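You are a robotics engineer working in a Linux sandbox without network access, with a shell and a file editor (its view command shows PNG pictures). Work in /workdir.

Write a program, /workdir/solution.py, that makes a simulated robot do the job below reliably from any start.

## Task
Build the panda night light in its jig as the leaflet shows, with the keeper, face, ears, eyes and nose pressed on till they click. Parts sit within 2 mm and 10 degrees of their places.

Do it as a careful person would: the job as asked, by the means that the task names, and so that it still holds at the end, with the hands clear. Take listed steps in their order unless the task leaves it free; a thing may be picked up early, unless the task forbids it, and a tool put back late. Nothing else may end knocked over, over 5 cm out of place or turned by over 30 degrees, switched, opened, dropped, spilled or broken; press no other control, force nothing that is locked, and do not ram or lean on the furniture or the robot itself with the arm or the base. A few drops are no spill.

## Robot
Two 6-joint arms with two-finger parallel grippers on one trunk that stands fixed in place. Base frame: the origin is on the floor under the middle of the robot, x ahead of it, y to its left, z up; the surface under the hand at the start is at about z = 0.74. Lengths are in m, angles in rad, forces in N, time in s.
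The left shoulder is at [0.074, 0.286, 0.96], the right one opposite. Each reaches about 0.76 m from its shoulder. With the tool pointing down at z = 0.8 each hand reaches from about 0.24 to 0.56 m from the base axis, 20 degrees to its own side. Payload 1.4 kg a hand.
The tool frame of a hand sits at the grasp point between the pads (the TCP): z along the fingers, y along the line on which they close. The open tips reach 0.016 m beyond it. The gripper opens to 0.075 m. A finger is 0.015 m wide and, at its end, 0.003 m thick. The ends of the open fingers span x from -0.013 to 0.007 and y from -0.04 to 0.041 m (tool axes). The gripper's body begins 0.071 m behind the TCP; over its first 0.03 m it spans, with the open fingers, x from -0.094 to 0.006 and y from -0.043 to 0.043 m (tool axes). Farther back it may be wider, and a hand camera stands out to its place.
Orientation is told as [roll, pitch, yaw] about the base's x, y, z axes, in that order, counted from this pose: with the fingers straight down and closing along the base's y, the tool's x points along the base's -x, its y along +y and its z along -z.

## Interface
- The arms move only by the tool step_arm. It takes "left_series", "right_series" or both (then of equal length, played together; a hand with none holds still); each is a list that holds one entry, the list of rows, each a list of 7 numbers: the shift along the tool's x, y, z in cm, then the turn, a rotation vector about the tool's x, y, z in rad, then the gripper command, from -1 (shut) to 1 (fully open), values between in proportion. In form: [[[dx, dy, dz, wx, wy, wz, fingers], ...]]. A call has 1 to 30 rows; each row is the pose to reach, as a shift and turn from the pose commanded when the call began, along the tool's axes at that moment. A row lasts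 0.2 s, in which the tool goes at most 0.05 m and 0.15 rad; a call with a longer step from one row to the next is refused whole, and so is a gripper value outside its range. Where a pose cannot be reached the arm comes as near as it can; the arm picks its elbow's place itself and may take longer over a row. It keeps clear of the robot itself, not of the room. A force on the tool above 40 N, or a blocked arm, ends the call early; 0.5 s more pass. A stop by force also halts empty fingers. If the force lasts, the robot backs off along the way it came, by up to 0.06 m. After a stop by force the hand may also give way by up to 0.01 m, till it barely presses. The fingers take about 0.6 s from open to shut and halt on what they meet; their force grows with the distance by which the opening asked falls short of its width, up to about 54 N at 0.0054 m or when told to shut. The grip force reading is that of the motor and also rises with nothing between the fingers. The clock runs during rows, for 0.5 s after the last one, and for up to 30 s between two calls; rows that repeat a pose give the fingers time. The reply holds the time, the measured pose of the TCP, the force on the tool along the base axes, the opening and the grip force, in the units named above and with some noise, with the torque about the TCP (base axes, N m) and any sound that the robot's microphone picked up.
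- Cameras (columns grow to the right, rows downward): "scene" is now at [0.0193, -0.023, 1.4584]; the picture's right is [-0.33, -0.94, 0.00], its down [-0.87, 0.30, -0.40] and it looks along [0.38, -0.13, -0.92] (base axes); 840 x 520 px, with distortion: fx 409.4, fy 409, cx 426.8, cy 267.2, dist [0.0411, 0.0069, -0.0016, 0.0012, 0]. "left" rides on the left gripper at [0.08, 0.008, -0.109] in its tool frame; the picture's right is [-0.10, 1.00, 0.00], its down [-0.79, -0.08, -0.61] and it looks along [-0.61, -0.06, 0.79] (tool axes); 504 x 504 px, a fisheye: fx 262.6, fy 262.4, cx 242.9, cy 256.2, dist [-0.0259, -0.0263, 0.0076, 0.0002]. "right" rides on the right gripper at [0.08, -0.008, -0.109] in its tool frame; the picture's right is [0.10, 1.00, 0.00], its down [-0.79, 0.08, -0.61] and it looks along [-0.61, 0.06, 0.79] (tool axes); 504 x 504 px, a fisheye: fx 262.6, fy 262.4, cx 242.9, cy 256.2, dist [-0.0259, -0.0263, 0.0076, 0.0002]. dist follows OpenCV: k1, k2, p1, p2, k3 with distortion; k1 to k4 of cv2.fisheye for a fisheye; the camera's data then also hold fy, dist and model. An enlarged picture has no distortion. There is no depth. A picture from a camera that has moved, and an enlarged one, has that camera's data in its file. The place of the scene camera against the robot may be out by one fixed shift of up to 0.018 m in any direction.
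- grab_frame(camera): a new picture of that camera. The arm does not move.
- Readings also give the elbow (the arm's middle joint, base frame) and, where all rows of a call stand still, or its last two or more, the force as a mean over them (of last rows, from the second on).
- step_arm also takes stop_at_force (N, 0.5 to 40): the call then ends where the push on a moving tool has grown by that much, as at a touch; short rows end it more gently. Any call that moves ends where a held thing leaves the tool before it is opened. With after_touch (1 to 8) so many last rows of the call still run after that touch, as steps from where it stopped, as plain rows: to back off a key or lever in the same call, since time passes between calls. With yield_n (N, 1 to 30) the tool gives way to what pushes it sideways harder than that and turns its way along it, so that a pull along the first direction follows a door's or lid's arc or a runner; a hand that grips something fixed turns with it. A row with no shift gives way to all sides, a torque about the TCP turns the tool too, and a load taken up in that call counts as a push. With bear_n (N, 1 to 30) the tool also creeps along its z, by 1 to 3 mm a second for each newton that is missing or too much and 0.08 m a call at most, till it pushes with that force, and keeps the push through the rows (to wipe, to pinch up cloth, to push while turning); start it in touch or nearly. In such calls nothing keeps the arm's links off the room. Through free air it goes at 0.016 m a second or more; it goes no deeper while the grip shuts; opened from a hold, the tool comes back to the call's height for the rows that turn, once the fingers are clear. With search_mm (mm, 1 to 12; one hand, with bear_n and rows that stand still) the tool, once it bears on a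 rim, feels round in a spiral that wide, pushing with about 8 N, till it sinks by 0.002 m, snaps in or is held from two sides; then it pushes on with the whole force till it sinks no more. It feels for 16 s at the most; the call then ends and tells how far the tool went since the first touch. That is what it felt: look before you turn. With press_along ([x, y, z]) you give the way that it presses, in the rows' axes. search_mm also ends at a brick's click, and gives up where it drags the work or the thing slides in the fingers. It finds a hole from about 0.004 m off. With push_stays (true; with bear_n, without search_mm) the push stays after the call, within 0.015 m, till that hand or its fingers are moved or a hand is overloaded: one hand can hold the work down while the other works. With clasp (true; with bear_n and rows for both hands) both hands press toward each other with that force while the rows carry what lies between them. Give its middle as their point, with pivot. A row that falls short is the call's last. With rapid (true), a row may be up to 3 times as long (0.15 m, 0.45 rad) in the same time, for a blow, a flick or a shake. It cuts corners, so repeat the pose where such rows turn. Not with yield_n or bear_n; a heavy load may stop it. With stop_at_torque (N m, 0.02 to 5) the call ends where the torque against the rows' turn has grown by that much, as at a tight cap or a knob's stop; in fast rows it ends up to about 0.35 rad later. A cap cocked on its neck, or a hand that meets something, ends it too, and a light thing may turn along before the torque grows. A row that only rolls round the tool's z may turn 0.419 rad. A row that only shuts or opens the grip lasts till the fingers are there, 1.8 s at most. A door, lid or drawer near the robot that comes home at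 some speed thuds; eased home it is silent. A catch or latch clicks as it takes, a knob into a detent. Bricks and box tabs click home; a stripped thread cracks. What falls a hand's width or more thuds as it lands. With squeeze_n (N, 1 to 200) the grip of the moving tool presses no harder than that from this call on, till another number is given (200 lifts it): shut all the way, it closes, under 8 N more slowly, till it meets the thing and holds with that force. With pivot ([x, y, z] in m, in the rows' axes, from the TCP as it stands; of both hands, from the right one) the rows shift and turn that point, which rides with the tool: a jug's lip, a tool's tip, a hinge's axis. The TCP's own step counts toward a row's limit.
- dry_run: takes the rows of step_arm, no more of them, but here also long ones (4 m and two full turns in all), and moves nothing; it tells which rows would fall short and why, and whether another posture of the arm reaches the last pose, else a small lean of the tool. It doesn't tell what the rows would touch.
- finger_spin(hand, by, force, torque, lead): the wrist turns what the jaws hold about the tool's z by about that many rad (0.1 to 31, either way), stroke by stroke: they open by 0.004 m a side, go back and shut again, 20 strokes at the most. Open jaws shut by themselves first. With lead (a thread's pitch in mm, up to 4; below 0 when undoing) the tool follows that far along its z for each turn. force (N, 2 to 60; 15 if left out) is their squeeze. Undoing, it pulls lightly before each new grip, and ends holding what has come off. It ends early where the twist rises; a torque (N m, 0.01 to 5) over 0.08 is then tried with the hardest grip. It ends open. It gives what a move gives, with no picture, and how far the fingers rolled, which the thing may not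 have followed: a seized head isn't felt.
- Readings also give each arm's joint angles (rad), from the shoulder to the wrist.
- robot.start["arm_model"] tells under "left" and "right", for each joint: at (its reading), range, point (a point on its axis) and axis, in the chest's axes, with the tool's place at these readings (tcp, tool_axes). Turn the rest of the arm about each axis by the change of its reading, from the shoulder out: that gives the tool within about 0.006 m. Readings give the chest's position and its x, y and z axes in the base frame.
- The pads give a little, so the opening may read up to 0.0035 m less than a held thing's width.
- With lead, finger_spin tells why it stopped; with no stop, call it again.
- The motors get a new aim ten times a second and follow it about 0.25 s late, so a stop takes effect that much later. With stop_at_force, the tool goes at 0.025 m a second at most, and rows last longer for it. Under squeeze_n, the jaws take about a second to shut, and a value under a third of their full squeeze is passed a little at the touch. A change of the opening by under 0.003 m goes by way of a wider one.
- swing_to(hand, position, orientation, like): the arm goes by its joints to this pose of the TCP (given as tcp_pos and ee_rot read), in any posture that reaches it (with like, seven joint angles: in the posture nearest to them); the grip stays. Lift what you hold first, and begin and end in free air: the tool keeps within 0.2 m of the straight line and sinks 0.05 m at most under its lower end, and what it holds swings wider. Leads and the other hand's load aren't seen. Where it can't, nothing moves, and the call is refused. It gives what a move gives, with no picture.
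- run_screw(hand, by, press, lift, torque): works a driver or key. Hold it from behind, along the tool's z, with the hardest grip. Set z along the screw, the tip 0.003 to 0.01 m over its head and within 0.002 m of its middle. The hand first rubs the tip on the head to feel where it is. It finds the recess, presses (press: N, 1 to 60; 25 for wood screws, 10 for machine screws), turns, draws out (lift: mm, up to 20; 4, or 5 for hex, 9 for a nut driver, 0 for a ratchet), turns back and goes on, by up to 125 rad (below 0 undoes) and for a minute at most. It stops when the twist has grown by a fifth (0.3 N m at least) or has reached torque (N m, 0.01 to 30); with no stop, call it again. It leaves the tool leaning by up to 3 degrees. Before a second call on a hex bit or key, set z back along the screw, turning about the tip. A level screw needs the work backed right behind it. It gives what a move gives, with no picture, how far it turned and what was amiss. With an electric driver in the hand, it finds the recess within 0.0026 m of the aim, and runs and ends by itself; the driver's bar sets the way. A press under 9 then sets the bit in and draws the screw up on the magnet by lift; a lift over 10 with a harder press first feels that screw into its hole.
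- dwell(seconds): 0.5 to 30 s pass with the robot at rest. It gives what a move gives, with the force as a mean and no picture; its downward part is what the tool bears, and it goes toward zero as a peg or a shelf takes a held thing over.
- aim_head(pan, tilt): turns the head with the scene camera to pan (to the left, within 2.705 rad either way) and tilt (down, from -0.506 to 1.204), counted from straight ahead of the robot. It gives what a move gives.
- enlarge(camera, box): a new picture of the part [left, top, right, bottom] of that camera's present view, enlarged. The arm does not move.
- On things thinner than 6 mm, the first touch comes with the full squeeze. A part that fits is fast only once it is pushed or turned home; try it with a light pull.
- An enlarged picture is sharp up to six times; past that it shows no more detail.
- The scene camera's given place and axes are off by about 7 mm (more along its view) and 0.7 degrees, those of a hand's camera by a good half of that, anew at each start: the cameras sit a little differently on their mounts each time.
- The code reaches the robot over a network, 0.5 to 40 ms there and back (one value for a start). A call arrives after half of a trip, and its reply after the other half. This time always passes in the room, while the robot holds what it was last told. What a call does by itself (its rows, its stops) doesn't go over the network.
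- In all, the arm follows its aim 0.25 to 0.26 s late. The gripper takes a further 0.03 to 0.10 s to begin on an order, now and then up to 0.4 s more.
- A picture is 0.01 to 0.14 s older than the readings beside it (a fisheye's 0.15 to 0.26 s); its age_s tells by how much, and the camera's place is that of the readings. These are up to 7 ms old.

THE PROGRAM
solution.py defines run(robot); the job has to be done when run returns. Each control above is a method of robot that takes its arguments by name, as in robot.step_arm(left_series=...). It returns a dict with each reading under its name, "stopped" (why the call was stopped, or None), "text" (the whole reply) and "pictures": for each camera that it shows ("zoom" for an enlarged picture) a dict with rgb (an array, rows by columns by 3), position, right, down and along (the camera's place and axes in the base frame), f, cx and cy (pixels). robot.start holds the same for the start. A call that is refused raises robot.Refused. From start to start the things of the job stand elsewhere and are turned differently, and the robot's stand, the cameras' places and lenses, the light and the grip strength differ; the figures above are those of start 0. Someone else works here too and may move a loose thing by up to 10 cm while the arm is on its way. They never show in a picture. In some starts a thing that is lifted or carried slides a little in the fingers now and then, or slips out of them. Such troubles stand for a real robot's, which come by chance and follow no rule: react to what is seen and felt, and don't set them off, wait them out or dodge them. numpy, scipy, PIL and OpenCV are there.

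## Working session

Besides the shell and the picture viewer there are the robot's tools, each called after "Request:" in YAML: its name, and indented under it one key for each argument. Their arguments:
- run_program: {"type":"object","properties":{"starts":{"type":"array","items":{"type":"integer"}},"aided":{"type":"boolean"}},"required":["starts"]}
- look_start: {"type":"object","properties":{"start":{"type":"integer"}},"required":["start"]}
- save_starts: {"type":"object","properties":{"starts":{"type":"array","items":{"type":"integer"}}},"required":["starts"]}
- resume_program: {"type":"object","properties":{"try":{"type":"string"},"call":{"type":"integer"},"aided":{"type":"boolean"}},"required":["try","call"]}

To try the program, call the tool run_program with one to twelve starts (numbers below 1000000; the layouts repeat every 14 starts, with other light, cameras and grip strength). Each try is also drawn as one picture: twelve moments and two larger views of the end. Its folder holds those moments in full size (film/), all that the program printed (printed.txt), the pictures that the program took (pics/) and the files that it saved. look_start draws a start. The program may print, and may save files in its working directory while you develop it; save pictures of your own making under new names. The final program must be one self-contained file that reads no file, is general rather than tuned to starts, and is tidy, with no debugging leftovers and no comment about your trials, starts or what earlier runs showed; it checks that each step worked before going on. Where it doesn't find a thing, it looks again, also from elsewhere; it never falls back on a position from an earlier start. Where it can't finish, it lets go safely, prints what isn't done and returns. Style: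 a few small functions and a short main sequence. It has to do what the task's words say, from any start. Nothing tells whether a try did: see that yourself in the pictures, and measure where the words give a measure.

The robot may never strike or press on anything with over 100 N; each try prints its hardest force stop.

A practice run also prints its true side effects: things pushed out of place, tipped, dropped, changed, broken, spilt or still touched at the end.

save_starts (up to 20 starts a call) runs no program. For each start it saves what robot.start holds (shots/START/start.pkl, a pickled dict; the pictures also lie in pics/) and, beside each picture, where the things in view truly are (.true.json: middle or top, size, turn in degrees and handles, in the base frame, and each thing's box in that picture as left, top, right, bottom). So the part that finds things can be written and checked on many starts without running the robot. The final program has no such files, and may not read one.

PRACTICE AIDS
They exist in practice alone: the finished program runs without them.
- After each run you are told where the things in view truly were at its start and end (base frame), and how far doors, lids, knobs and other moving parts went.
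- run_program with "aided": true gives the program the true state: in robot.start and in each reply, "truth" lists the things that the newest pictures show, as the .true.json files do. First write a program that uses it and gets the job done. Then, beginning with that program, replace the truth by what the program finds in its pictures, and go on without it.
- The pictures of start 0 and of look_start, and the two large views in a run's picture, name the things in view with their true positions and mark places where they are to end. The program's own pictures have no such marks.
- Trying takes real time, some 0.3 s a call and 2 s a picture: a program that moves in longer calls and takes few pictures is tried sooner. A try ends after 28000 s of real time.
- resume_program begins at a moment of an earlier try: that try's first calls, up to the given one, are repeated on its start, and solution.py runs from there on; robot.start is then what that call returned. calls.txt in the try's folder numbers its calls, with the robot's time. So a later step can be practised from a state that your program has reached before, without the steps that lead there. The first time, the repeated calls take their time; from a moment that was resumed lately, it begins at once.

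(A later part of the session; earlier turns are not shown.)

```bash
cd /workdir; cat src/g_job.py src/y_main.py src/z_dev.py src/x_run.py; cat build.sh lg.sh dv.py ed.py mont.py
```

```text
# ---------------------------------------------------------------- looking round

LOOKOUTS = [(-150, -20), (60, -30), (-150, -220), (-150, 170), (40, -220), (60, 190), (-60, -90), (-60, 70)]


def is_seated(part, seat, ray):
    """Whether a part is in its seat; along the line of sight a picture tells less than across it."""
    off = diff(part, seat)
    return norm(np.cross(off[:3], ray)) < 1.4 * MM and off[2] < 3.5 * MM and norm(off[3:]) < 10 * DEG


class Job:
    def __init__(self, robot):
        self.robot = Listener(robot)
        self.arms = [Arm(self.robot, side) for side in ("left", "right")]
        for arm in self.arms:
            arm.swing(self.home(arm))
        self.find_bench()
        self.survey()
        for arm in self.arms:
            self.calibrate(arm)

    def home(self, arm):
        return arm.chain.inverse(pose((0.2, 0.4 if arm.side == "left" else -0.4, 1.02), DOWN))[0]

    def travel(self, arm, q):
        """Moves an arm clear of things, once the other one is out of its way."""
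        for other in self.arms:
            if other is not arm and norm(other.aim - self.home(other)) > 0.01:
                self.follow(other, self.home(other))
        self.follow(arm, q)

    def follow(self, arm, q):
        arm.play(np.repeat(route(self.bench, arm, q), 2, axis=0), 0.025 if arm.load else 0.04)

    def park(self):
        for arm in self.arms:
            if norm(arm.aim - self.home(arm)) > 0.01:
                self.follow(arm, self.home(arm))
                arm.swing(self.home(arm))

    def scene(self, point, radius):
        picture = enlarge(self.robot, "scene", self.lens, carry(inv(self.eye), point), radius)
        return View(picture, self.eye)

    def find_bench(self):
        """Finds the jig and the leaflet; from here on, the jig sets the frame in which all is placed."""
        for pan in (0, 0.3, -0.3):
            self.robot.aim_head(pan=pan, tilt=0.98)
            self.lens = self.robot.grab_frame(camera="scene")["pictures"]["scene"]
            self.eye = camera_pose(self.lens)
            whole, shifts = View(self.lens, self.eye), grid(span(0.22, 0.004), span(0.28, 0.004), [0])
            T = max((whole.sweep(JIG, pose((0.44, 0, 0.772)) @ turn(Z, a * DEG), shifts, 4 * MM)
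                     for a in span(24, 12)), key=lambda s: s[0])[1]
            view = self.scene(T[:3, 3], 0.08)
            T = view.sweep(JIG, T, view.around(T, 10 * MM, 24 * MM, MM), 2 * MM)[1]
            share, T = view.fit(JIG, T, spread(10, 15, 1, 6), reaches=(3, 3, 2, 2, 1.4, 1, 0.7, 0.5, 0.5))
            if share > 0.5:
                break
        else:
            raise Trouble("the jig is not to be seen")
        jig = pose(T[:3, 3]) @ turn(Z, rotvec(T[:3, :3])[2])
        self.eye = whole.camera = jig @ inv(T) @ self.eye
        shifts = grid(span(0.08, 0.004), span(0.1, 0.005), [0])
        leaflet = max((whole.sweep(LEAFLET, jig @ spot(150, 0, TABLE) @ turn(Z, a * DEG), shifts, 6 * MM)
                       for a in span(12, 2)), key=lambda s: s[0])[1]
        self.bench = Bench(jig, leaflet)
        say('jig', share, mm(diff(T, np.eye(4))))

    def calibrate(self, arm):
        """Finds the fingertips in the hand's camera, then learns the arm's errors from views of the jig."""
        jig, seen, good = self.bench.jig, [], 0
        for k in range(8):
            T = vantage(self.bench, [arm], carry(jig, Z * 0.01), 0.085 if good < 2 else 0.06, seen)[1]
            self.travel(arm, arm.joints(T)[0])
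            if not good:
                self.find_fingers(arm)
            view, wide = arm.look(jig[:3, 3], 0.07 if good else 0.095), 1 if good > 1 else 2.5
            seen.append(view.camera[:3, 3])
            T = max((view.sweep(JIG, jig @ turn(Z, a * DEG), view.around(jig, 14 * MM * wide, 10 * MM * wide, 1.5 * MM),
                                2.5 * MM) for a in span(2 * wide, 4)), key=lambda s: s[0])[1]
            share, T = view.fit(JIG, T, spread(20, 20, 5, 5), reaches=(4, 3, 3, 2, 2, 1.4, 1, 0.7, 0.5, 0.35, 0.25))
            say('cal', arm.side, round(share, 2), mm(diff(T, jig)))
            if share > 0.5:
                arm.learn(T, jig)
                good += 1
            if good == 5:
                break
        else:
            raise Trouble(f"the {arm.side} hand's camera does not find the jig")
        q = arm.chain.inverse(pose((0.22, 0, 0.85), DOWN))[0]
        self.bench.place_plate(diff(arm.tool(q), arm.chain.forward(q)[0])[:3])
        say(arm.error * 1e3, self.bench.plate)

    def find_fingers(self, arm):
        view = View(arm.look(carry(arm.tool(), Z * 0.008), 0.058).picture, arm.mount)
        tips, T = fingers(arm.gap, FINGER[:5]), np.eye(4)
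        T = view.sweep(tips, T, view.around(T, 11 * MM, 12 * MM, 0.6 * MM), 0.8 * MM)[1]
        share, T = view.fit(tips, T, spread(5, 5, 0.01, 0.01), reaches=(1, 0.7, 0.5, 0.35, 0.25))
        say('fingers', share, T[:3, 3] / MM); show('fingers', view, [(tips, T)])
        if share > 0.5:
            arm.mount = pose(-T[:3, 3]) @ arm.mount

    def survey(self):
        """Clears the view and lists the loose parts that the head's camera sees."""
        self.park()
        self.bench.loose = []
        return self.sightings(self.scene(carry(self.bench.jig, np.array([-10, -20, MAT]) * MM), 0.21))

    def scan(self, place):
        """Lists more loose parts, which a hand's camera sees round a place."""
        point = carry(self.bench.jig, np.array([*place, MAT]) * MM)
        arm, T = vantage(self.bench, self.arms, point, 0.11, slant=25)
        arm.opening = 0.075
        self.travel(arm, arm.joints(T)[0])
        view = arm.look(point, 0.17)
        show('scan', view, [(JIG, self.bench.jig)])
        return self.sightings(view)

    def sightings(self, view):
        """Notes the parts in a view that are not known yet; returns them as (paint, place, area)."""
        bench, found = self.bench, []
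        for paint, point, area in sorted(bench.blobs(view), key=lambda b: b[2]):
            local = carry(inv(bench.jig), point) / MM
            if any(beside(p, local) < 3 for p in bench.loose):
                continue
            if paint == "pink" and area < 60:
                if FACES not in [kind for kind, _ in bench.built]:
                    match, T = bench.identify(view, FACES, point, 0.032)
                    if match > 0.45:
                        found.append(("white", carry(T, FACE.middle), FACES.area))
                        bench.loose.append(bench.prism(FACES, T))
            elif area > 25:
                top = (bench.ground(point)[0] - bench.jig[2, 3]) / MM + {"gold": 9, "green": 12}.get(paint, 17)
                found.append((paint, point, area))
                bench.loose.append((*local[:2], *[np.sqrt(area / np.pi)] * 3, top, 0))
        say('seen', *[f"{p}{(carry(inv(bench.jig), q)[:2] / MM).round().astype(int).tolist()}{a}" for p, q, a in found])
        return found

    def inspect(self, kind, point):
        """The pose of a part of this kind near a point, or None if there is none."""
        bench, seen, best = self.bench, [], (0.4, None)
        for _ in range(2):
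            arm, T = vantage(bench, self.arms, point, 0.04 + kind.shape.radius * 0.6, seen)
            arm.opening = 0.075
            self.travel(arm, arm.joints(T)[0])
            view = arm.look(point, kind.shape.radius + 0.022)
            seen.append(view.camera[:3, 3])
            fits = {k: bench.identify(view, k, point, 0.014) for k in ([EARS, EYES] if kind.paint == "black" else [kind])}
            winner = max(fits, key=lambda k: fits[k][0])
            match, T = fits[winner]
            say('inspect', arm.side, winner.name, np.array([f[0] for f in fits.values()]), (inv(bench.jig) @ T)[:3, 3] / MM, 'tilt', round(np.arccos(T[2, 2] * .99999) / DEG)); show('inspect', view, [(winner.shape, T, bench.covers())])
            if match > 0.5:
                return T if winner is kind else None
            if winner is kind and match > best[0]:
                best = match, T
        return best[1]

    def find(self, kind):
        """Looks for a part with the head's camera, then with the hands' cameras from all round."""
        for place in [None, *LOOKOUTS]:
            found = [s for s in (self.scan(place) if place else self.survey()) if s[0] == kind.paint]
            for _, point, _ in sorted(found, key=lambda s: abs(np.log(s[2] / kind.area))):
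                T = self.inspect(kind, point)
                if T is not None:
                    return T
        raise Trouble(f"the {kind.name} is not to be found")

    # ------------------------------------------------------------ handling

    def opening(self, hand, width, skip=None):
        """The gap that leaves the fingers most room between a part and what stands round it."""
        gaps = np.minimum(width + np.array([16, 12, 9, 7, 5, 3.5]) * MM, 0.075)
        clear = self.bench.clearance(hand_at(np.array([hand] * len(gaps)), gaps), BALLS[:, 3], skip)
        return gaps[np.argmax(np.minimum(clear, (gaps - width) / 2 / MM))]

    def arrive(self, arm, hand, above):
        """Brings a hand to rest above a pose, ready to come down on it."""
        arm.prepare(hand)
        self.travel(arm, arm.joints(lifted(hand, above + STROKE))[0])
        arm.hover(lifted(hand, above), 1.2 * MM)

    def confirm(self, kind, move):
        """Looks again at a part from just above it; returns its pose as the hand's camera has it now."""
        covers, T = self.bench.covers(), move.part
        view = move.arm.look(carry(T, kind.shape.middle), kind.shape.radius + 0.016)
        near = view.sweep(kind.shape, T, view.around(T, 7 * MM, 0, 0.7 * MM), MM, covers, kind.paint)[1]
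        share, now = view.fit(kind.shape, near, spread(2.5, 0.7, 1.5, 4), T, covers, FINE)
        match = share and share * view.tint(kind.paint, body(view.edges(kind.shape, now, covers)[0], now))
        say('  pick', round(match, 2), mm(diff(now, T)), move.arm.opening); show('pick', view, [(kind.shape, now, covers)])
        if match < 0.3 or norm(diff(now, T)[3:]) > 12 * DEG:
            raise Trouble(f"the {kind.name} is not where it was")
        return now

    def pick(self, kind, move):
        arm, hand = move.arm, move.hand
        arm.opening = self.opening(hand, move.width, carry(move.part, kind.shape.middle))
        above = carry(move.part, kind.shape.corners)[:, 2].max() - carry(hand, Z * 0.016)[2] + 7 * MM
        self.arrive(arm, hand, above)
        now = self.confirm(kind, move)
        hand = now @ inv(move.part) @ hand
        for _ in range(4):
            left = arm.descend(hand, free=False)
            if norm(left[:2]) < 1.6 * MM and abs(left[2]) < 1.8 * MM:
                break
            arm.rise(above)
            arm.descend(lifted(hand, above))
        else:
            raise Trouble(f"the fingers do not get round the {kind.name}")
        held = inv(hand) @ now
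        held[[0, 2], 3] = (inv(arm.tool()) @ now)[[0, 2], 3]
        arm.play([arm.q])
        arm.grip(0, squeeze_n=45)
        arm.load = kind, held
        arm.rise(0.025)
        say('  gap', arm.gap, move.width, arm.reply[arm.side + '_gripper_force'])
        self.check_grip(move)

    def check_grip(self, move):
        if not -4 * MM < move.arm.gap - move.width < 2 * MM:
            raise Trouble("the part is not firmly between the fingers")

    def grasped(self, arm, view):
        """Notes how the held part lies in the fingers, as a view shows it."""
        kind, held = arm.load
        close = View(view.picture, arm.mount, [(fingers(arm.gap + MM, FINGER), np.eye(4))])
        give = np.array([0.8 * MM, 0.5 * MM, 0.8 * MM, 0.7 * DEG, 3 * DEG, 0.7 * DEG])
        near = close.sweep(kind.shape, held, close.around(held, 4 * MM, 0, 0.3 * MM), 0.6 * MM, paint=kind.paint)[1]
        share, T = max((close.fit(kind.shape, T, give, held, reaches=FINE) for T in (held, near)), key=lambda f: f[0])
        say('  held', round(share, 2), mm(diff(T, held)))
        arm.load = kind, T
        return arm.tool() @ T

    def seat_in(self, view, kind, seat, covers=()):
        """Where a view shows the seat of a part."""
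        jig, covers = self.bench.jig, [*covers, *((built.shape, T) for built, T in self.bench.built)]
        T = view.sweep(JIG, jig, view.around(jig, 7 * MM, 0, 0.7 * MM), 1.2 * MM, covers)[1]
        share, T = view.fit(JIG, T, spread(3, 3, 1, 1), covers=covers)
        if share < 0.25:
            raise Trouble("the jig is not to be seen from the hand")
        shape, place = (FACE, FACE_SEAT) if kind in (EYES, NOSES) else (SHELL, np.eye(4))
        covers = [cover for cover in covers if cover[0] is not shape]
        share2, T = view.fit(shape, T @ place, spread(1, 0.5, 0.3, 1), covers=covers, reaches=FINE)
        SEEN[:] = [(shape, T, covers)], [share, share2]
        return T @ inv(place) @ inv(jig) @ seat

    def sight(self, kind, move):
        """Looks at the held part over the work: its pose, its seat, and the way to the camera."""
        arm = move.arm
        self.check_grip(move)
        view = arm.look((move.end[:3, 3] + carry(self.bench.jig, Z * 0.02)) / 2, 0.06 if kind is FACES else 0.05)
        part = self.grasped(arm, view)
        seat = self.seat_in(view, kind, move.end, [(kind.shape, part)])
        say('  sight', np.array(SEEN[1]), 'seat', mm(diff(seat, move.end))[:3], 'part', mm(diff(part, seat)), arm.reply[arm.side + '_contact_force'][2]); show('sight', view, [(kind.shape, part)] + SEEN[0])
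        return part, seat, unit(view.camera[:3, 3] - part[:3, 3])

    def insert(self, kind, move):
        """Sets the held part into its seat; after a miss, what the touch showed corrects the aim."""
        arm, seat, held, shift = move.arm, move.end, move.arm.load[1], np.zeros(3)
        tip = Z * kind.shape.corners[:, 2].min()

        def hand(height):
            return pose(shift + Z * (kind.entry + height)) @ seat @ inv(held)

        self.arrive(arm, hand(0), 0.007)
        for k in range(16):
            if k % 4 == 0:
                seat, held = self.sight(kind, move)[1], arm.load[1]
            arm.descend(hand(0), free=False, beyond=min(kind.entry + 4 * MM, 13 * MM))
            depth = (hand(0) - arm.tool())[2, 3]
            if kind is BLADES and depth > 5 * MM:
                arm.slide(hand(-kind.entry - 3 * MM))
            if kind is not BLADES or depth > 5 * MM:
                arm.press(*((10, 14, 18, 22, 25) if kind.snaps else (8,)))
            arm.play([arm.q])
            say('  PECK', k, 'depth %.1f %.1f' % (depth / MM, (hand(0) - arm.tool())[2, 3] / MM), 'shift', shift / MM)
            if self.robot.clicks:
                return
            part, there, ray = self.sight(kind, move)
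            if not kind.snaps and is_seated(part, there, ray):
                return
            miss = carry(part, tip) - carry(there, tip + Z * kind.entry)
            bias = ray * np.clip(miss[2] * ray[2] / (ray[2] ** 2 + 0.07), -3 * MM, 3 * MM)
            shift = (shift - (miss - bias) * (0.8 if k == 0 else 0.55)) * [1, 1, 0] + Z * bias[2]
            arm.rise(0.008 - miss[2])
            if k % 4 == 3:
                arm.hover(hand(0.007), MM)
        raise Trouble(f"the {kind.name} does not go in")

    def sits(self, kind, move):
        """Whether the hand's camera shows a part in its seat."""
        view = move.arm.look(move.end[:3, 3], 0.05)
        seat = self.seat_in(view, kind, move.end, [(kind.shape, move.end)])
        covers = [(HOLLOW_JIG, seat @ inv(move.end) @ self.bench.jig)]
        near = view.sweep(kind.shape, seat, view.around(seat, 4 * MM, 0, 0.5 * MM), 0.8 * MM, covers, kind.paint)[1]
        share, T = view.fit(kind.shape, near, spread(2, 2, 3, 3), seat, covers, FINE)
        say('  sits', round(share, 2), mm(diff(T, seat))); show('sits', view, [(kind.shape, T, covers)] + SEEN[0])
        return share > 0.35 and is_seated(T, seat, unit(view.camera[:3, 3] - T[:3, 3]))

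    def drag(self, kind, move):
        """Draws a part over the bench with the shut fingers on its top."""
        arm = move.arm
        arm.opening = 0
        self.arrive(arm, move.hand, 0.012)
        hand = pose((self.confirm(kind, move) - move.part)[:3, 3]) @ move.hand
        arm.descend(hand, free=False, beyond=0.008)
        goal = pose((move.end - move.part)[:3, 3] - Z * 0.012) @ arm.tool()
        arm.slide(lifted(arm.tool(), -0.012))
        arm.slide(goal, 0.003)
        say('  dragged', mm(diff(arm.tool(), hand)), mm(diff(move.end, move.part))[:3], arm.reply[arm.side + '_contact_force'])
        arm.rise(0.025)

    def release(self, arm):
        arm.play([arm.q] * 2)
        kind, held = arm.load
        arm.grip(self.opening(arm.tool(), arm.gap + MM, carry(arm.tool() @ held, kind.shape.middle)))
        arm.load = None
        arm.rise(0.025)

    def set_down(self, arm, end):
        hand = end @ inv(arm.load[1])
        self.arrive(arm, hand, 0.007)
        arm.descend(lifted(hand, -0.001), free=False)
        self.release(arm)

    def recover(self, arm):
        """After a trouble: lays down what the hand still holds, and lifts the hand clear."""
        if arm.load and (self.robot.clicks or arm.gap < MM):
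            return self.release(arm)
        arm.rise(0.025)
        if arm.load:
            self.set_down(arm, plan_drop(self.bench, arm))

    def perform(self, kind, move):
        """Makes one move; tells whether the part is now in its seat."""
        if move.way == "drag":
            return self.drag(kind, move)
        self.pick(kind, move)
        if move.way == "mat":
            return self.set_down(move.arm, move.end)
        self.insert(kind, move)
        self.release(move.arm)
        return self.sits(kind, move) or self.robot.clicks

    def install(self, kind, place):
        """Brings a part to its seat, by way of the mat where it has to be turned upright."""
        seat, T, failed, self.robot.clicks = self.bench.jig @ place, None, [], 0
        for _ in range(10):
            move = None
            try:
                T = self.find(kind) if T is None else T
                move = plan_move(self.bench, self.arms, kind, T, seat, failed)
                say('PLAN', kind.name, round(move.cost, 1), move.arm.side, move.way, 'lean', np.arccos(-.99999 * np.array([move.hand[2, 2], (move.end @ inv(move.part) @ move.hand)[2, 2]])) / DEG, 'grip', (inv(move.hand) @ move.part)[:3, 3] / MM, move.width, 'endtilt', round(np.arccos(move.end[2, 2] * .99999) / DEG), 't', move.arm.reply['time'])
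                if self.perform(kind, move):
                    break
                T = self.inspect(kind, carry(move.end, kind.shape.middle))
            except Trouble as trouble:
                say('TROUBLE', trouble)
                T = None
                if move:
                    failed.append(move.hand)
                    self.recover(move.arm)
                if self.robot.clicks:
                    break
                if len(failed) > 2 or not move: raise
        else:
            raise Trouble(f"the {kind.name} is not in")
        say('DONE', kind.name, self.robot.clicks, move.arm.reply['time'])
        self.bench.built.append((kind, seat))
def run(robot):
    job = Job(robot)
    for kind, place in STEPS:
        job.install(kind, place)
import pickle, time, traceback
np.set_printoptions(precision=2, suppress=True, linewidth=200)
LOG, SEEN = [], []
def slim(r): return {a: b for a, b in r.items() if a not in ("pictures", "truth", "arm_model")}
def mm(d): return np.r_[d[:3] / MM, d[3:] / DEG]
def draw(v, items, z=2, gain=1):
    im = cv2.resize(np.clip(v.image[..., ::-1] * float(gain), 0, 255).astype(np.uint8), None, fx=z, fy=z, interpolation=cv2.INTER_CUBIC)
    for k, it in enumerate(items):
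        for p in v.edges(*it)[1]: cv2.circle(im, tuple(int(x) for x in ((p + .5) * z - .5) * 16), 16, [(0, 0, 255), (0, 255, 0), (255, 0, 255), (255, 255, 0)][k % 4], -1, cv2.LINE_AA, 4)
    return im

def say(*a): print(*a, flush=True)
def TRACE(arm):
    r = arm.reply
    for line in r['text'].split('\n'):
        if not line.startswith(('time', 'left_', 'right_', 'chest', 'head', 'truth')) and line.strip() and 'joints allow' not in line and 'so far' not in line and r['time'] > 0: say('   text', r['time'], line[:150])
SHOT = [0]
def show(tag, v, items):
    SHOT[0] += 1; name = f'v{SHOT[0]:03d}_{tag}'
    im = draw(v, items, 1.5, 1.2); cv2.putText(im, name, (4, 22), 0, .8, (0, 255, 255), 2); cv2.imwrite(name + '.jpg', im)
    pickle.dump((v.picture, v.camera, [it[1] for it in items]), open(name + '.pkl', 'wb'))
import sys, os
def run(robot):
    out = sys.stdout; sys.stdout = open('log.txt', 'w')
    try:
        job = Job(robot)
        for k, (kind, place) in enumerate(STEPS[:NSTEP]):
            job.install(kind, place)
    except Exception:
        traceback.print_exc(file=sys.stdout); print(traceback.format_exc()[-300:], file=out)
NSTEP = 10
#!/bin/bash
# build.sh [extra files]: solution.py from the library and the given dev files
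cd /workdir; cat src/[a-w]_*.py "$@" > solution.py; python3 -c "import ast;ast.parse(open('solution.py').read())"
#!/bin/bash
# lg.sh RUN [pattern-to-drop]: short logs
for d in /workdir/runs/$1*; do echo "== $d"; grep -v '^  File\|^    [a-zA-Z~^]\|^     \|^cal \|^fingers\|^\[\|^jig\|^Traceback\|^<run' $d/log.txt | grep -v "${2:-@@@}" | sed 's/  */ /g; s/\[ /[/g; s/ \]/]/g; s/00000*[0-9]*//g; s/99999*[0-9]*//g' | cut -c1-150; done
import os; os.environ["OMP_NUM_THREADS"]=os.environ["OPENBLAS_NUM_THREADS"]="1"
import glob, json, sys
for f in sorted(glob.glob('/workdir/src/[a-w]_*.py'))+['/workdir/src/z_dev.py']: exec(compile(open(f).read(), f, 'exec'))
from mont import mont
from plot import plot
def load(f):
    d=json.load(open(f[:-4]+'.json')); d['rgb']=cv2.imread(f)[...,::-1].copy(); return d
def ortho(v,T,xr,yr,res,grid=0.02,gain=1):
    xs=np.arange(xr[1],xr[0],-res); ys=np.arange(yr[1],yr[0],-res)
    P=np.stack([*np.meshgrid(xs,ys,indexing='ij'),np.zeros((len(xs),len(ys)))],-1)
    im=np.clip(sample(v.image,v.pixels(carry(T,P.reshape(-1,3))).reshape(len(xs),len(ys),2))[...,::-1]*gain,0,255).astype(np.uint8).copy()
    if grid:
        o=im.copy()
        for x in np.arange(np.ceil(xr[0]/grid),xr[1]/grid)*grid:
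            r=int(round((xr[1]-x)/res)); cv2.line(o,(0,r),(9999,r),(255,255,0),1); cv2.putText(im,f'{x*1e3:.0f}',(2,r-2),0,.4,(0,255,255),1)
        for y in np.arange(np.ceil(yr[0]/grid),yr[1]/grid)*grid:
            r=int(round((yr[1]-y)/res)); cv2.line(o,(r,0),(r,9999),(255,255,0),1); cv2.putText(im,f'{y*1e3:.0f}',(r+2,12),0,.4,(0,255,255),1)
        im=cv2.addWeighted(im,.75,o,.25,0)
    return im
def sub(f,a,b,n=1):
    f='/workdir/src/'+f; s=open(f).read(); assert a in s,(f,a); open(f,'w').write(s.replace(a,b,n))
import sys,cv2,numpy as np
def mont(files,out,cols=2,w=None):
    ims=[cv2.imread(f) if isinstance(f,str) else f for f in files]
    if w: ims=[cv2.resize(i,(w,int(i.shape[0]*w/i.shape[1])),interpolation=cv2.INTER_AREA if w<i.shape[1] else cv2.INTER_CUBIC) for i in ims]
    H=max(i.shape[0] for i in ims);W=max(i.shape[1] for i in ims)
    rows=(len(ims)+cols-1)//cols
    o=np.zeros((rows*H,cols*W,3),np.uint8)
    for k,i in enumerate(ims):
        o[k//cols*H:k//cols*H+i.shape[0],k%cols*W:k%cols*W+i.shape[1]]=i
        if isinstance(files[k],str): cv2.putText(o,files[k].split('/')[-1][:-4],(k%cols*W+3,k//cols*H+14),0,0.45,(0,255,255),1)
    cv2.imwrite(out,o)
if __name__=='__main__':
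    mont(sys.argv[4:],sys.argv[1],int(sys.argv[2]),int(sys.argv[3]))
```

```bash
cd /workdir; ls runs/025_start5 | tr '\n' ' '; ./lg.sh 025_start5 '^seen\|^  gap' | tail -150 | cut -c1-140
```

```text
calls.txt film film.png log.txt pics printed.txt solution.py v001_fingers.jpg v001_fingers.pkl v002_fingers.jpg v002_fingers.pkl v003_inspect.jpg v003_inspect.pkl v004_pick.jpg v004_pick.pkl v005_sight.jpg v005_sight.pkl v006_sight.jpg v006_sight.pkl v007_sight.jpg v007_sight.pkl v008_sits.jpg v008_sits.pkl v009_inspect.jpg v009_inspect.pkl v010_pick.jpg v010_pick.pkl v011_sight.jpg v011_sight.pkl v012_sight.jpg v012_sight.pkl v013_sight.jpg v013_sight.pkl v014_sight.jpg v014_sight.pkl v015_sits.jpg v015_sits.pkl v016_inspect.jpg v016_inspect.pkl v017_pick.jpg v017_pick.pkl v018_inspect.jpg v018_inspect.pkl v019_inspect.jpg v019_inspect.pkl v020_pick.jpg v020_pick.pkl v021_inspect.jpg v021_inspect.pkl v022_pick.jpg v022_pick.pkl v023_inspect.jpg v023_inspect.pkl v024_pick.jpg v024_pick.pkl v025_sight.jpg v025_sight.pkl v026_sits.jpg v026_sits.pkl v027_inspect.jpg v027_inspect.pkl v028_pick.jpg v028_pick.pkl v029_sight.jpg v029_sight.pkl v030_sight.jpg v030_sight.pkl v031_sits.jpg v031_sits.pkl v032_inspect.jpg v032_inspect.pkl v033_pick.jpg v033_pick.pkl v034_sight.jpg v034_sight.pkl v035_sits.jpg v035_sits.pkl v036_inspect.jpg v036_inspect.pkl v037_pick.jpg v037_pick.pkl v038_sight.jpg v038_sight.pkl v039_sight.jpg v039_sight.pkl v040_sight.jpg v040_sight.pkl v041_sight.jpg v041_sight.pkl v042_sight.jpg v042_sight.pkl v043_sight.jpg v043_sight.pkl v044_sight.jpg v044_sight.pkl v045_sight.jpg v045_sight.pkl v046_sight.jpg v046_sight.pkl v047_sight.jpg v047_sight.pkl v048_sight.jpg v048_sight.pkl v049_sight.jpg v049_sight.pkl v050_sight.jpg v050_sight.pkl v051_sight.jpg v051_sight.pkl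 v052_sight.jpg v052_sight.pkl v053_sight.jpg v053_sight.pkl v054_sight.jpg v054_sight.pkl v055_sight.jpg v055_sight.pkl v056_sight.jpg v056_sight.pkl v057_sight.jpg v057_sight.pkl v058_inspect.jpg v058_inspect.pkl v059_pick.jpg v059_pick.pkl v060_sight.jpg v060_sight.pkl v061_sight.jpg v061_sight.pkl v062_sight.jpg v062_sight.pkl  press 14 z 794.4 [-3.2, 2.2, 16.2]
 press 18 z 792.6 [2.4, -0.8, 20.5]
 press 22 z 790.2 [0.1, -0.2, 24.4]
 press 25 z 788.2 [-1.1, 1.2, 27.2]
 PECK 2 depth 6.3 16.1 shift [1.29 -9.58 -3.]
 held 0.52 [0.02 0.02 0.17 -0. -0.08 0.]
 sight [0.36 0.1] seat [-1.92 -3.69 1.92] part [-4.4 -6.59 -13.81 -1.81 3.9 1.44] 2.4
 press 10 z 796.5 [1.2, -0.6, 10.6]
 press 14 z 794.3 [-2.6, 2.8, 16.2]
 press 18 z 792.6 [2.4, -0.3, 19.7]
 press 22 z 790.4 [-1.3, 0.4, 24.0]
 press 25 z 789.1 [4.2, -1.5, 27.6]
 PECK 3 depth 7.5 15.5 shift [3.88 -5.9 -3.]
 held 0.46 [0.01 -0.11 0. -0.03 0.04 -0.02]
 sight [0.37 0.15] seat [0. -2.77 0.91] part [-3.1 -4.32 -12.33 -1.3 3.24 1.21] 2.5
 held 0.32 [0.02 0.11 -0.01 0.02 0.06 0.02]
 sight [0.41 0.01] seat [-1.8 -3.71 2.24] part [5. -3.17 8.35 0.3 0.64 0.18] 0.6
 press 10 z 797.1 [6.6, -1.2, 10.3]
 press 14 z 794.4 [5.3, -1.3, 17.2]
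 press 18 z 793.0 [-0.4, -0.8, 20.9]
 press 22 z 790.2 [4.2, -1.6, 24.9]
 press 25 z 789.0 [4.0, -1.1, 27.7]
 PECK 4 depth 3.8 17.6 shift [5.77 -3.46 -3.]
 held 0.5 [-0.16 0.05 -0.03 0.01 0.35 0.02]
 sight [0.35 0.07] seat [-1.24 -2.93 -0.09] part [-0.37 -0.81 -11.89 -1.54 2. 0.82] 2.0
 press 10 z 796.9 [6.4, -2.2, 10.5]
 press 14 z 794.4 [-2.7, 0.9, 16.0]
 press 18 z 792.8 [-1.6, 0.8, 20.3]
 press 22 z 790.1 [3.7, -0.4, 25.3]
 press 25 z 788.8 [1.8, -0.6, 26.8]
 PECK 5 depth 8.0 17.7 shift [6.15 -2.93 -3.]
 held 0.45 [-0.08 0.12 -0.17 0.03 0.16 0.02]
 sight [0.29 0.15] seat [1.51 -2.46 -0.28] part [-2.29 -0.3 -11.58 -1.91 3.13 0.72] 2.7
 press 10 z 796.8 [-3.5, 1.6, 9.2]
 press 14 z 794.4 [-1.7, 1.0, 16.7]
 press 18 z 792.6 [-2.6, 1.1, 19.9]
 press 22 z 789.9 [0.6, -0.6, 24.3]
 press 25 z 788.7 [5.0, -2.3, 27.6]
 PECK 6 depth 4.9 17.2 shift [7.58 -2.67 -3.]
 held 0.48 [0.11 -0.07 0.22 -0.02 -0.33 -0.01]
 sight [0.36 0.05] seat [-0.66 -2.96 0.2] part [4.05 -0.49 -11.79 -1.31 2.46 0.68] 1.5
 press 10 z 796.6 [-4.4, 0.8, 10.2]
 press 14 z 794.5 [-1.0, 1.7, 16.9]
 press 18 z 793.0 [0.9, -0.8, 19.9]
 press 22 z 790.2 [0.7, -0.1, 24.5]
 press 25 z 789.3 [0.8, 0.0, 26.2]
 PECK 7 depth 5.2 17.5 shift [5.52 -2.33 -3.]
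 held 0.52 [0.04 -0.01 0.12 -0.01 -0.16 -0.01]
 sight [0.3 0.15] seat [1.43 -3.39 -0.28] part [-3.64 1.32 -11.87 0.01 1.85 0.57] 3.6
 held 0.32 [-0.03 0.01 0.02 -0. 0.07 0.01]
 sight [0.32 0.1] seat [0.43 -3.53 1.72] part [5.11 -2.75 10.69 -0.16 -0.25 -0.22] -0.1
 press 10 z 796.5 [2.0, 0.2, 9.4]
 press 14 z 794.3 [4.3, -0.5, 16.3]
 press 18 z 792.8 [0.4, 0.0, 20.3]
 press 22 z 789.8 [2.2, -1.1, 23.6]
 press 25 z 788.8 [1.5, -1.4, 26.9]
 PECK 8 depth 5.8 17.1 shift [7.67 -3.04 -3.]
 held 0.51 [-0.06 -0.04 0.03 -0.01 0.03 -0.]
 sight [0.32 0.07] seat [-0.31 -2.53 0.21] part [3.93 -2.07 -11.94 -1.89 3.11 0.94] 2.1
 press 10 z 796.7 [2.7, -1.8, 10.4]
 press 14 z 794.2 [-1.5, -0.4, 15.5]
 press 18 z 792.8 [-1.4, 0.3, 21.0]
 press 22 z 790.1 [2.0, -0.2, 24.8]
 press 25 z 788.6 [3.6, -0.8, 26.9]
 PECK 9 depth 4.4 17.4 shift [5.7 -1.82 -3.]
 held 0.46 [-0.12 0.04 0.03 0.01 0.18 0.01]
 sight [0.36 0.05] seat [-1.63 -1.92 0.11] part [2.2 0.59 -12.25 -1.22 3.08 0.84] 1.1
 press 10 z 796.7 [3.5, -0.8, 11.5]
 press 14 z 794.4 [0.7, 0.0, 15.5]
 press 18 z 792.5 [2.6, -0.2, 20.4]
 press 22 z 790.8 [-1.6, 0.0, 24.7]
 press 25 z 788.9 [3.8, -1.3, 28.2]
 PECK 10 depth 6.1 17.0 shift [4.67 -2.08 -3.]
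 held 0.51 [0.01 0. 0.04 -0. -0.02 0.]
 sight [0.29 0.16] seat [2.12 -2.15 0.02] part [-0.15 -0.19 -11.83 -1.31 3.86 1.05] 1.2
 press 10 z 796.5 [5.2, -0.6, 11.1]
 press 14 z 794.0 [-1.6, 1.2, 15.5]
 press 18 z 792.7 [2.4, -0.1, 21.5]
 press 22 z 789.9 [3.1, -1.2, 23.6]
 press 25 z 788.7 [3.3, 0.0, 27.1]
 PECK 11 depth 6.9 17.5 shift [4.93 -1.92 -3.]
 held 0.48 [-0.03 -0.02 0.03 -0.01 0.01 -0.]
 sight [0.36 0.09] seat [-0.73 -1.84 -0.17] part [0.99 1.28 -12.31 -1.43 2.4 0.58] 3.4
 held 0.39 [0.13 -0.13 0.04 -0.02 -0.22 -0.02]
 sight [0.31 0.1] seat [0.46 -2.88 0.03] part [4.27 -3.81 11.22 0.64 -0.96 -0.13] 0.3
 press 10 z 796.1 [2.9, -1.1, 10.7]
 press 14 z 793.8 [-3.9, 1.3, 17.2]
 press 18 z 792.5 [2.2, -0.8, 20.6]
 press 22 z 789.7 [-1.7, -0.6, 24.3]
 press 25 z 788.4 [-0.6, -0.2, 26.9]
 PECK 12 depth 9.0 16.1 shift [4.57 -2.54 -3.]
 held 0.51 [-0.14 0.13 -0.01 0.03 0.27 0.02]
 sight [0.32 0.14] seat [-0.02 -2.97 -0.29] part [-0.29 1.37 -11.97 -2.7 4.96 1.45] 2.0
 press 10 z 796.2 [3.6, -1.4, 11.2]
 press 14 z 793.8 [3.4, -0.3, 16.5]
 press 18 z 791.7 [4.4, -1.5, 20.6]
 press 22 z 789.4 [3.6, -1.4, 24.3]
 press 25 z 787.4 [-1.4, 0.4, 27.5]
 PECK 13 depth 5.8 15.9 shift [4.94 -3.18 -3.]
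 held 0.51 [-0.04 -0.01 0.05 0. 0.05 0.]
 sight [0.37 0.16] seat [-0.2 -2.64 -0.13] part [1.65 -1.44 -12.2 -3.45 2.9 0.91] 2.4
 press 10 z 796.5 [4.7, -0.7, 10.6]
 press 14 z 793.6 [-2.8, 1.6, 15.7]
 press 18 z 791.4 [3.5, -1.1, 21.1]
 press 22 z 789.6 [3.5, -1.0, 24.7]
 press 25 z 788.3 [2.1, 0.3, 26.5]
 PECK 14 depth 2.3 15.9 shift [4.24 -2.25 -3.]
 held 0.49 [-0.02 -0.07 0.04 -0.01 0.06 -0.01]
 sight [0.37 0.15] seat [-0.13 -2.91 -0.08] part [1.62 -0.2 -12.27 -2.88 2.71 0.66] 2.8
 press 10 z 796.3 [-4.7, 2.0, 8.5]
 press 14 z 793.8 [0.0, -0.7, 16.9]
 press 18 z 792.1 [2.5, -0.9, 20.2]
 press 22 z 789.6 [4.7, -1.2, 25.1]
 press 25 z 788.4 [-0.2, 0.3, 27.3]
 PECK 15 depth 5.2 16.0 shift [3.54 -2.02 -3.]
 held 0.51 [-0.02 0.02 0.04 -0. 0.07 0.]
 sight [0.36 0.08] seat [-0.9 -3.38 0.04] part [1.27 -0.35 -12.22 -3.57 4.36 1.46] 2.3
TROUBLE the ear does not go in
inspect left ear [0.73 0.41] [-39.37 188.08 -18.36] tilt 0
PLAN ear 1.8 left seat lean [7.42 7.5] grip [1.43 0. 17.31] 0.022 endtilt 0 t 1086.6
 pick 0.34 [-4.26 5.86 -0.02 -0.03 0.15 -0.69] 0.028
 held 0.77 [0.2 0.24 0.13 -0.02 0.98 -0.]
 sight [0.28 0.1] seat [-1.58 -3.46 2.03] part [1.38 3.42 10.4 -1.44 -0.26 0.63] -0.7
 press 10 z 798.1 [-3.7, 2.0, 9.3]
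 press 14 z 795.8 [3.6, -1.8, 18.7]
 press 18 z 794.5 [-2.2, 2.8, 20.9]
 press 22 z 791.9 [2.0, -1.5, 24.5]
 press 25 z 787.7 [-1.2, 1.1, 25.7]
 PECK 0 depth 5.9 19.7 shift [0. 0. 0.]
 held 0.81 [0. -0.28 0.1 -0.03 1.44 -0.01]
 sight [0.26 0.13] seat [-1.77 -1.84 0.24] part [-3.3 2.34 -11.69 0.39 2.53 0.24] 4.8
 press 10 z 797.5 [2.4, -0.7, 11.9]
 press 14 z 795.8 [5.0, -1.7, 17.4]
 press 18 z 794.4 [-0.1, 0.6, 21.8]
 press 22 z 791.8 [-1.9, 0.9, 24.6]
 press 25 z 790.6 [2.9, -0.9, 27.4]
 PECK 1 depth 9.5 16.7 shift [3.4 -0.98 -2.72]
 held 0.83 [0.09 -0.12 -0.03 -0.01 1.45 -0.]
 sight [0.27 0.15] seat [-2.48 -2.39 0.55] part [-1.17 1.37 -11.78 -3.29 3. 0.29] 1.2
 press 10 z 797.6 [-0.6, -0.2, 10.9]
 press 14 z 795.7 [2.3, -0.6, 17.2]
 press 18 z 793.3 [1.3, -2.1, 20.4]
 press 22 z 791.9 [2.9, -1.1, 26.3]
 press 25 z 788.7 [1.1, 0.3, 26.9]
 PECK 2 depth 9.4 17.0 shift [4.62 -1.02 -2.74]
 held 0.86 [0.1 0.05 -0.04 0. 1.69 -0.]
TROUBLE the jig is not to be seen from the hand

During handling of the above exception, another exception occurred:
```

```bash
cd /workdir; d=runs/025_start5; python3 mont.py m.png 4 480 $d/v016*.jpg $d/v017*.jpg $d/v019*.jpg $d/v020*.jpg $d/v030*.jpg $d/v031*.jpg $d/v034*.jpg $d/v035*.jpg $d/v036*.jpg $d/v037*.jpg $d/v038*.jpg $d/v039*.jpg; ./lg.sh 025_start5 '^seen\|^  gap' | head -130 | tail -85 | cut -c1-140
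```

```text
PLAN keeper 3.5 right seat lean [7.44 7.5] grip [1.23 -0. 18.85] 0.017 endtilt 0 t 408.8
 pick 0.82 [-1.34 2.41 0.28 -0.05 0.49 1.17] 0.024
 held 0.77 [0.51 -0.1 0.66 -0.04 -0.44 -0.58]
 sight [0.61 0.7] seat [-1.03 1.53 1.38] part [0.14 -1.12 14.5 0.19 0.51 0.87] -1.0
 text 517.0 heard: snap
 press 10 z 802.2 [-1.0, -3.2, 9.5]
 PECK 0 depth -0.5 8.2 shift [0. 0. 0.]
 sits 0.83 [-0.19 -0.75 1.58 -0.52 0.66 -0.97]
DONE keeper 1 522.0
inspect left circuit board [0.9] [-71.42 130.12 -12.98] tilt 1
PLAN circuit board 1.0 right seat lean [8.06 7.5] grip [-4.77 0. 18.83] 0.0131 endtilt 0 t 528.8
 pick 0.66 [0.46 -1.53 0.82 -1.24 -1.56 -0.39] 0.0181
 held 0.67 [-0.13 0.01 -0.4 -0.05 0.83 0.18]
 sight [0.58 0.73] seat [0.21 -0.27 -0.] part [-0.94 0.38 12.57 -0.14 0.48 -0.48] 1.9
 press 8 z 812.8 [1.2, 1.4, 10.6]
 PECK 0 depth 6.0 6.1 shift [0. 0. 0.]
 held 0.83 [0.12 -0.1 -0.32 0.62 -0.69 0.55]
 sight [0.55 0.71] seat [-0.93 1.48 0.59] part [-0.49 -0.17 -0.78 1.22 -0.11 -0.63] 2.5
 text 597.1 heard: pop
 sits 0.76 [0.21 -0.47 0.28 6.59 -0.74 -1.08]
DONE circuit board 0 598.9
inspect right face [1.03] [17.19 -107.84 -21.73] tilt 0
PLAN face 2.0 right seat lean [0.3 0.26] grip [-1. 0. 20.6] 0.06 endtilt 0 t 614.7
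 pick 0.96 [1.11 -1.95 0.52 -0.32 -0.45 -0.14] 0.067
 held 0.91 [-0.13 -0.03 -0.3 0.07 0.07 0.06]
 sight [0.42 0.29] seat [-0.44 1.15 -0.38] part [0.56 -0.83 12.93 1.45 -0.67 0.71] -0.6
 text 659.1 heard: snap
 press 10 z 814.7 [-3.0, -2.6, 12.0]
 PECK 0 depth 1.9 3.4 shift [0. 0. 0.]
 sits 0.88 [0.37 1.04 3.89 -0.84 -2.45 -0.65]
DONE face 1 664.1
inspect right ear [0.56 0.4] [-161.19 -147.48 -23.28] tilt 54
PLAN ear 4.1 left seat lean [24.48 30.] grip [-3.17 -0. 18.77] 0.022 endtilt 0 t 546.9
 pick 0.43 [-0.99 -5.43 0.47 0.17 0.07 0.45] 0.038
 held 0.47 [0.06 0.09 -0.11 0.02 -0.05 0.02]
 sight [0.54 0.28] seat [-2.1 -2.85 0.51] part [1.03 2.65 12.46 0.05 -0.81 0.44] 0.5
 press 10 z 809.7 [1.9, 0.1, 11.6]
 press 14 z 803.9 [2.1, 0.1, 16.7]
 press 18 z 800.4 [-1.8, 1.6, 20.3]
 press 22 z 798.2 [0.1, 1.7, 23.2]
 press 25 z 789.1 [2.6, 2.0, 25.4]
 PECK 0 depth 2.7 20.6 shift [0. 0. 0.]
 held 0.4 [0.2 0.16 0.02 0.04 -0.45 0.03]
 sight [0.4 0.14] seat [-1.18 -2.41 -0.71] part [-2.38 19.55 -12.72 0.46 3.87 2.3] 2.0
 press 10 z 803.2 [-3.0, 1.8, 10.6]
 press 14 z 795.0 [0.9, -0.2, 14.6]
 press 18 z 792.8 [3.5, -0.3, 20.9]
 press 22 z 790.0 [3.3, -0.9, 24.4]
 press 25 z 788.5 [0.3, -0.3, 27.4]
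 PECK 1 depth 4.9 15.3 shift [2.27 -15.58 -3.]
 held 0.43 [0.24 0.01 0.23 -0. -0.6 0.]
 sight [0.32 0.09] seat [-0.24 -3.35 1.05] part [2.05 -10.79 -12.4 -1.34 1.99 1.58] 2.4
 press 10 z 796.5 [0.2, 0.8, 10.7]
 press 14 z 794.4 [-3.2, 2.2, 16.2]
 press 18 z 792.6 [2.4, -0.8, 20.5]
 press 22 z 790.2 [0.1, -0.2, 24.4]
 press 25 z 788.2 [-1.1, 1.2, 27.2]
 PECK 2 depth 6.3 16.1 shift [1.29 -9.58 -3.]
 held 0.52 [0.02 0.02 0.17 -0. -0.08 0.]
 sight [0.36 0.1] seat [-1.92 -3.69 1.92] part [-4.4 -6.59 -13.81 -1.81 3.9 1.44] 2.4
 press 10 z 796.5 [1.2, -0.6, 10.6]
 press 14 z 794.3 [-2.6, 2.8, 16.2]
 press 18 z 792.6 [2.4, -0.3, 19.7]
 press 22 z 790.4 [-1.3, 0.4, 24.0]
 press 25 z 789.1 [4.2, -1.5, 27.6]
 PECK 3 depth 7.5 15.5 shift [3.88 -5.9 -3.]
 held 0.46 [0.01 -0.11 0. -0.03 0.04 -0.02]
 sight [0.37 0.15] seat [0. -2.77 0.91] part [-3.1 -4.32 -12.33 -1.3 3.24 1.21] 2.5
 held 0.32 [0.02 0.11 -0.01 0.02 0.06 0.02]
 sight [0.41 0.01] seat [-1.8 -3.71 2.24] part [5. -3.17 8.35 0.3 0.64 0.18] 0.6
 press 10 z 797.1 [6.6, -1.2, 10.3]
 press 14 z 794.4 [5.3, -1.3, 17.2]
 press 18 z 793.0 [-0.4, -0.8, 20.9]
 press 22 z 790.2 [4.2, -1.6, 24.9]
 press 25 z 789.0 [4.0, -1.1, 27.7]
 PECK 4 depth 3.8 17.6 shift [5.77 -3.46 -3.]
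 held 0.5 [-0.16 0.05 -0.03 0.01 0.35 0.02]
 sight [0.35 0.07] seat [-1.24 -2.93 -0.09] part [-0.37 -0.81 -11.89 -1.54 2. 0.82] 2.0
 press 10 z 796.9 [6.4, -2.2, 10.5]
 press 14 z 794.4 [-2.7, 0.9, 16.0]
 press 18 z 792.8 [-1.6, 0.8, 20.3]
 press 22 z 790.1 [3.7, -0.4, 25.3]
 press 25 z 788.8 [1.8, -0.6, 26.8]
 PECK 5 depth 8.0 17.7 shift [6.15 -2.93 -3.]
 held 0.45 [-0.08 0.12 -0.17 0.03 0.16 0.02]
```

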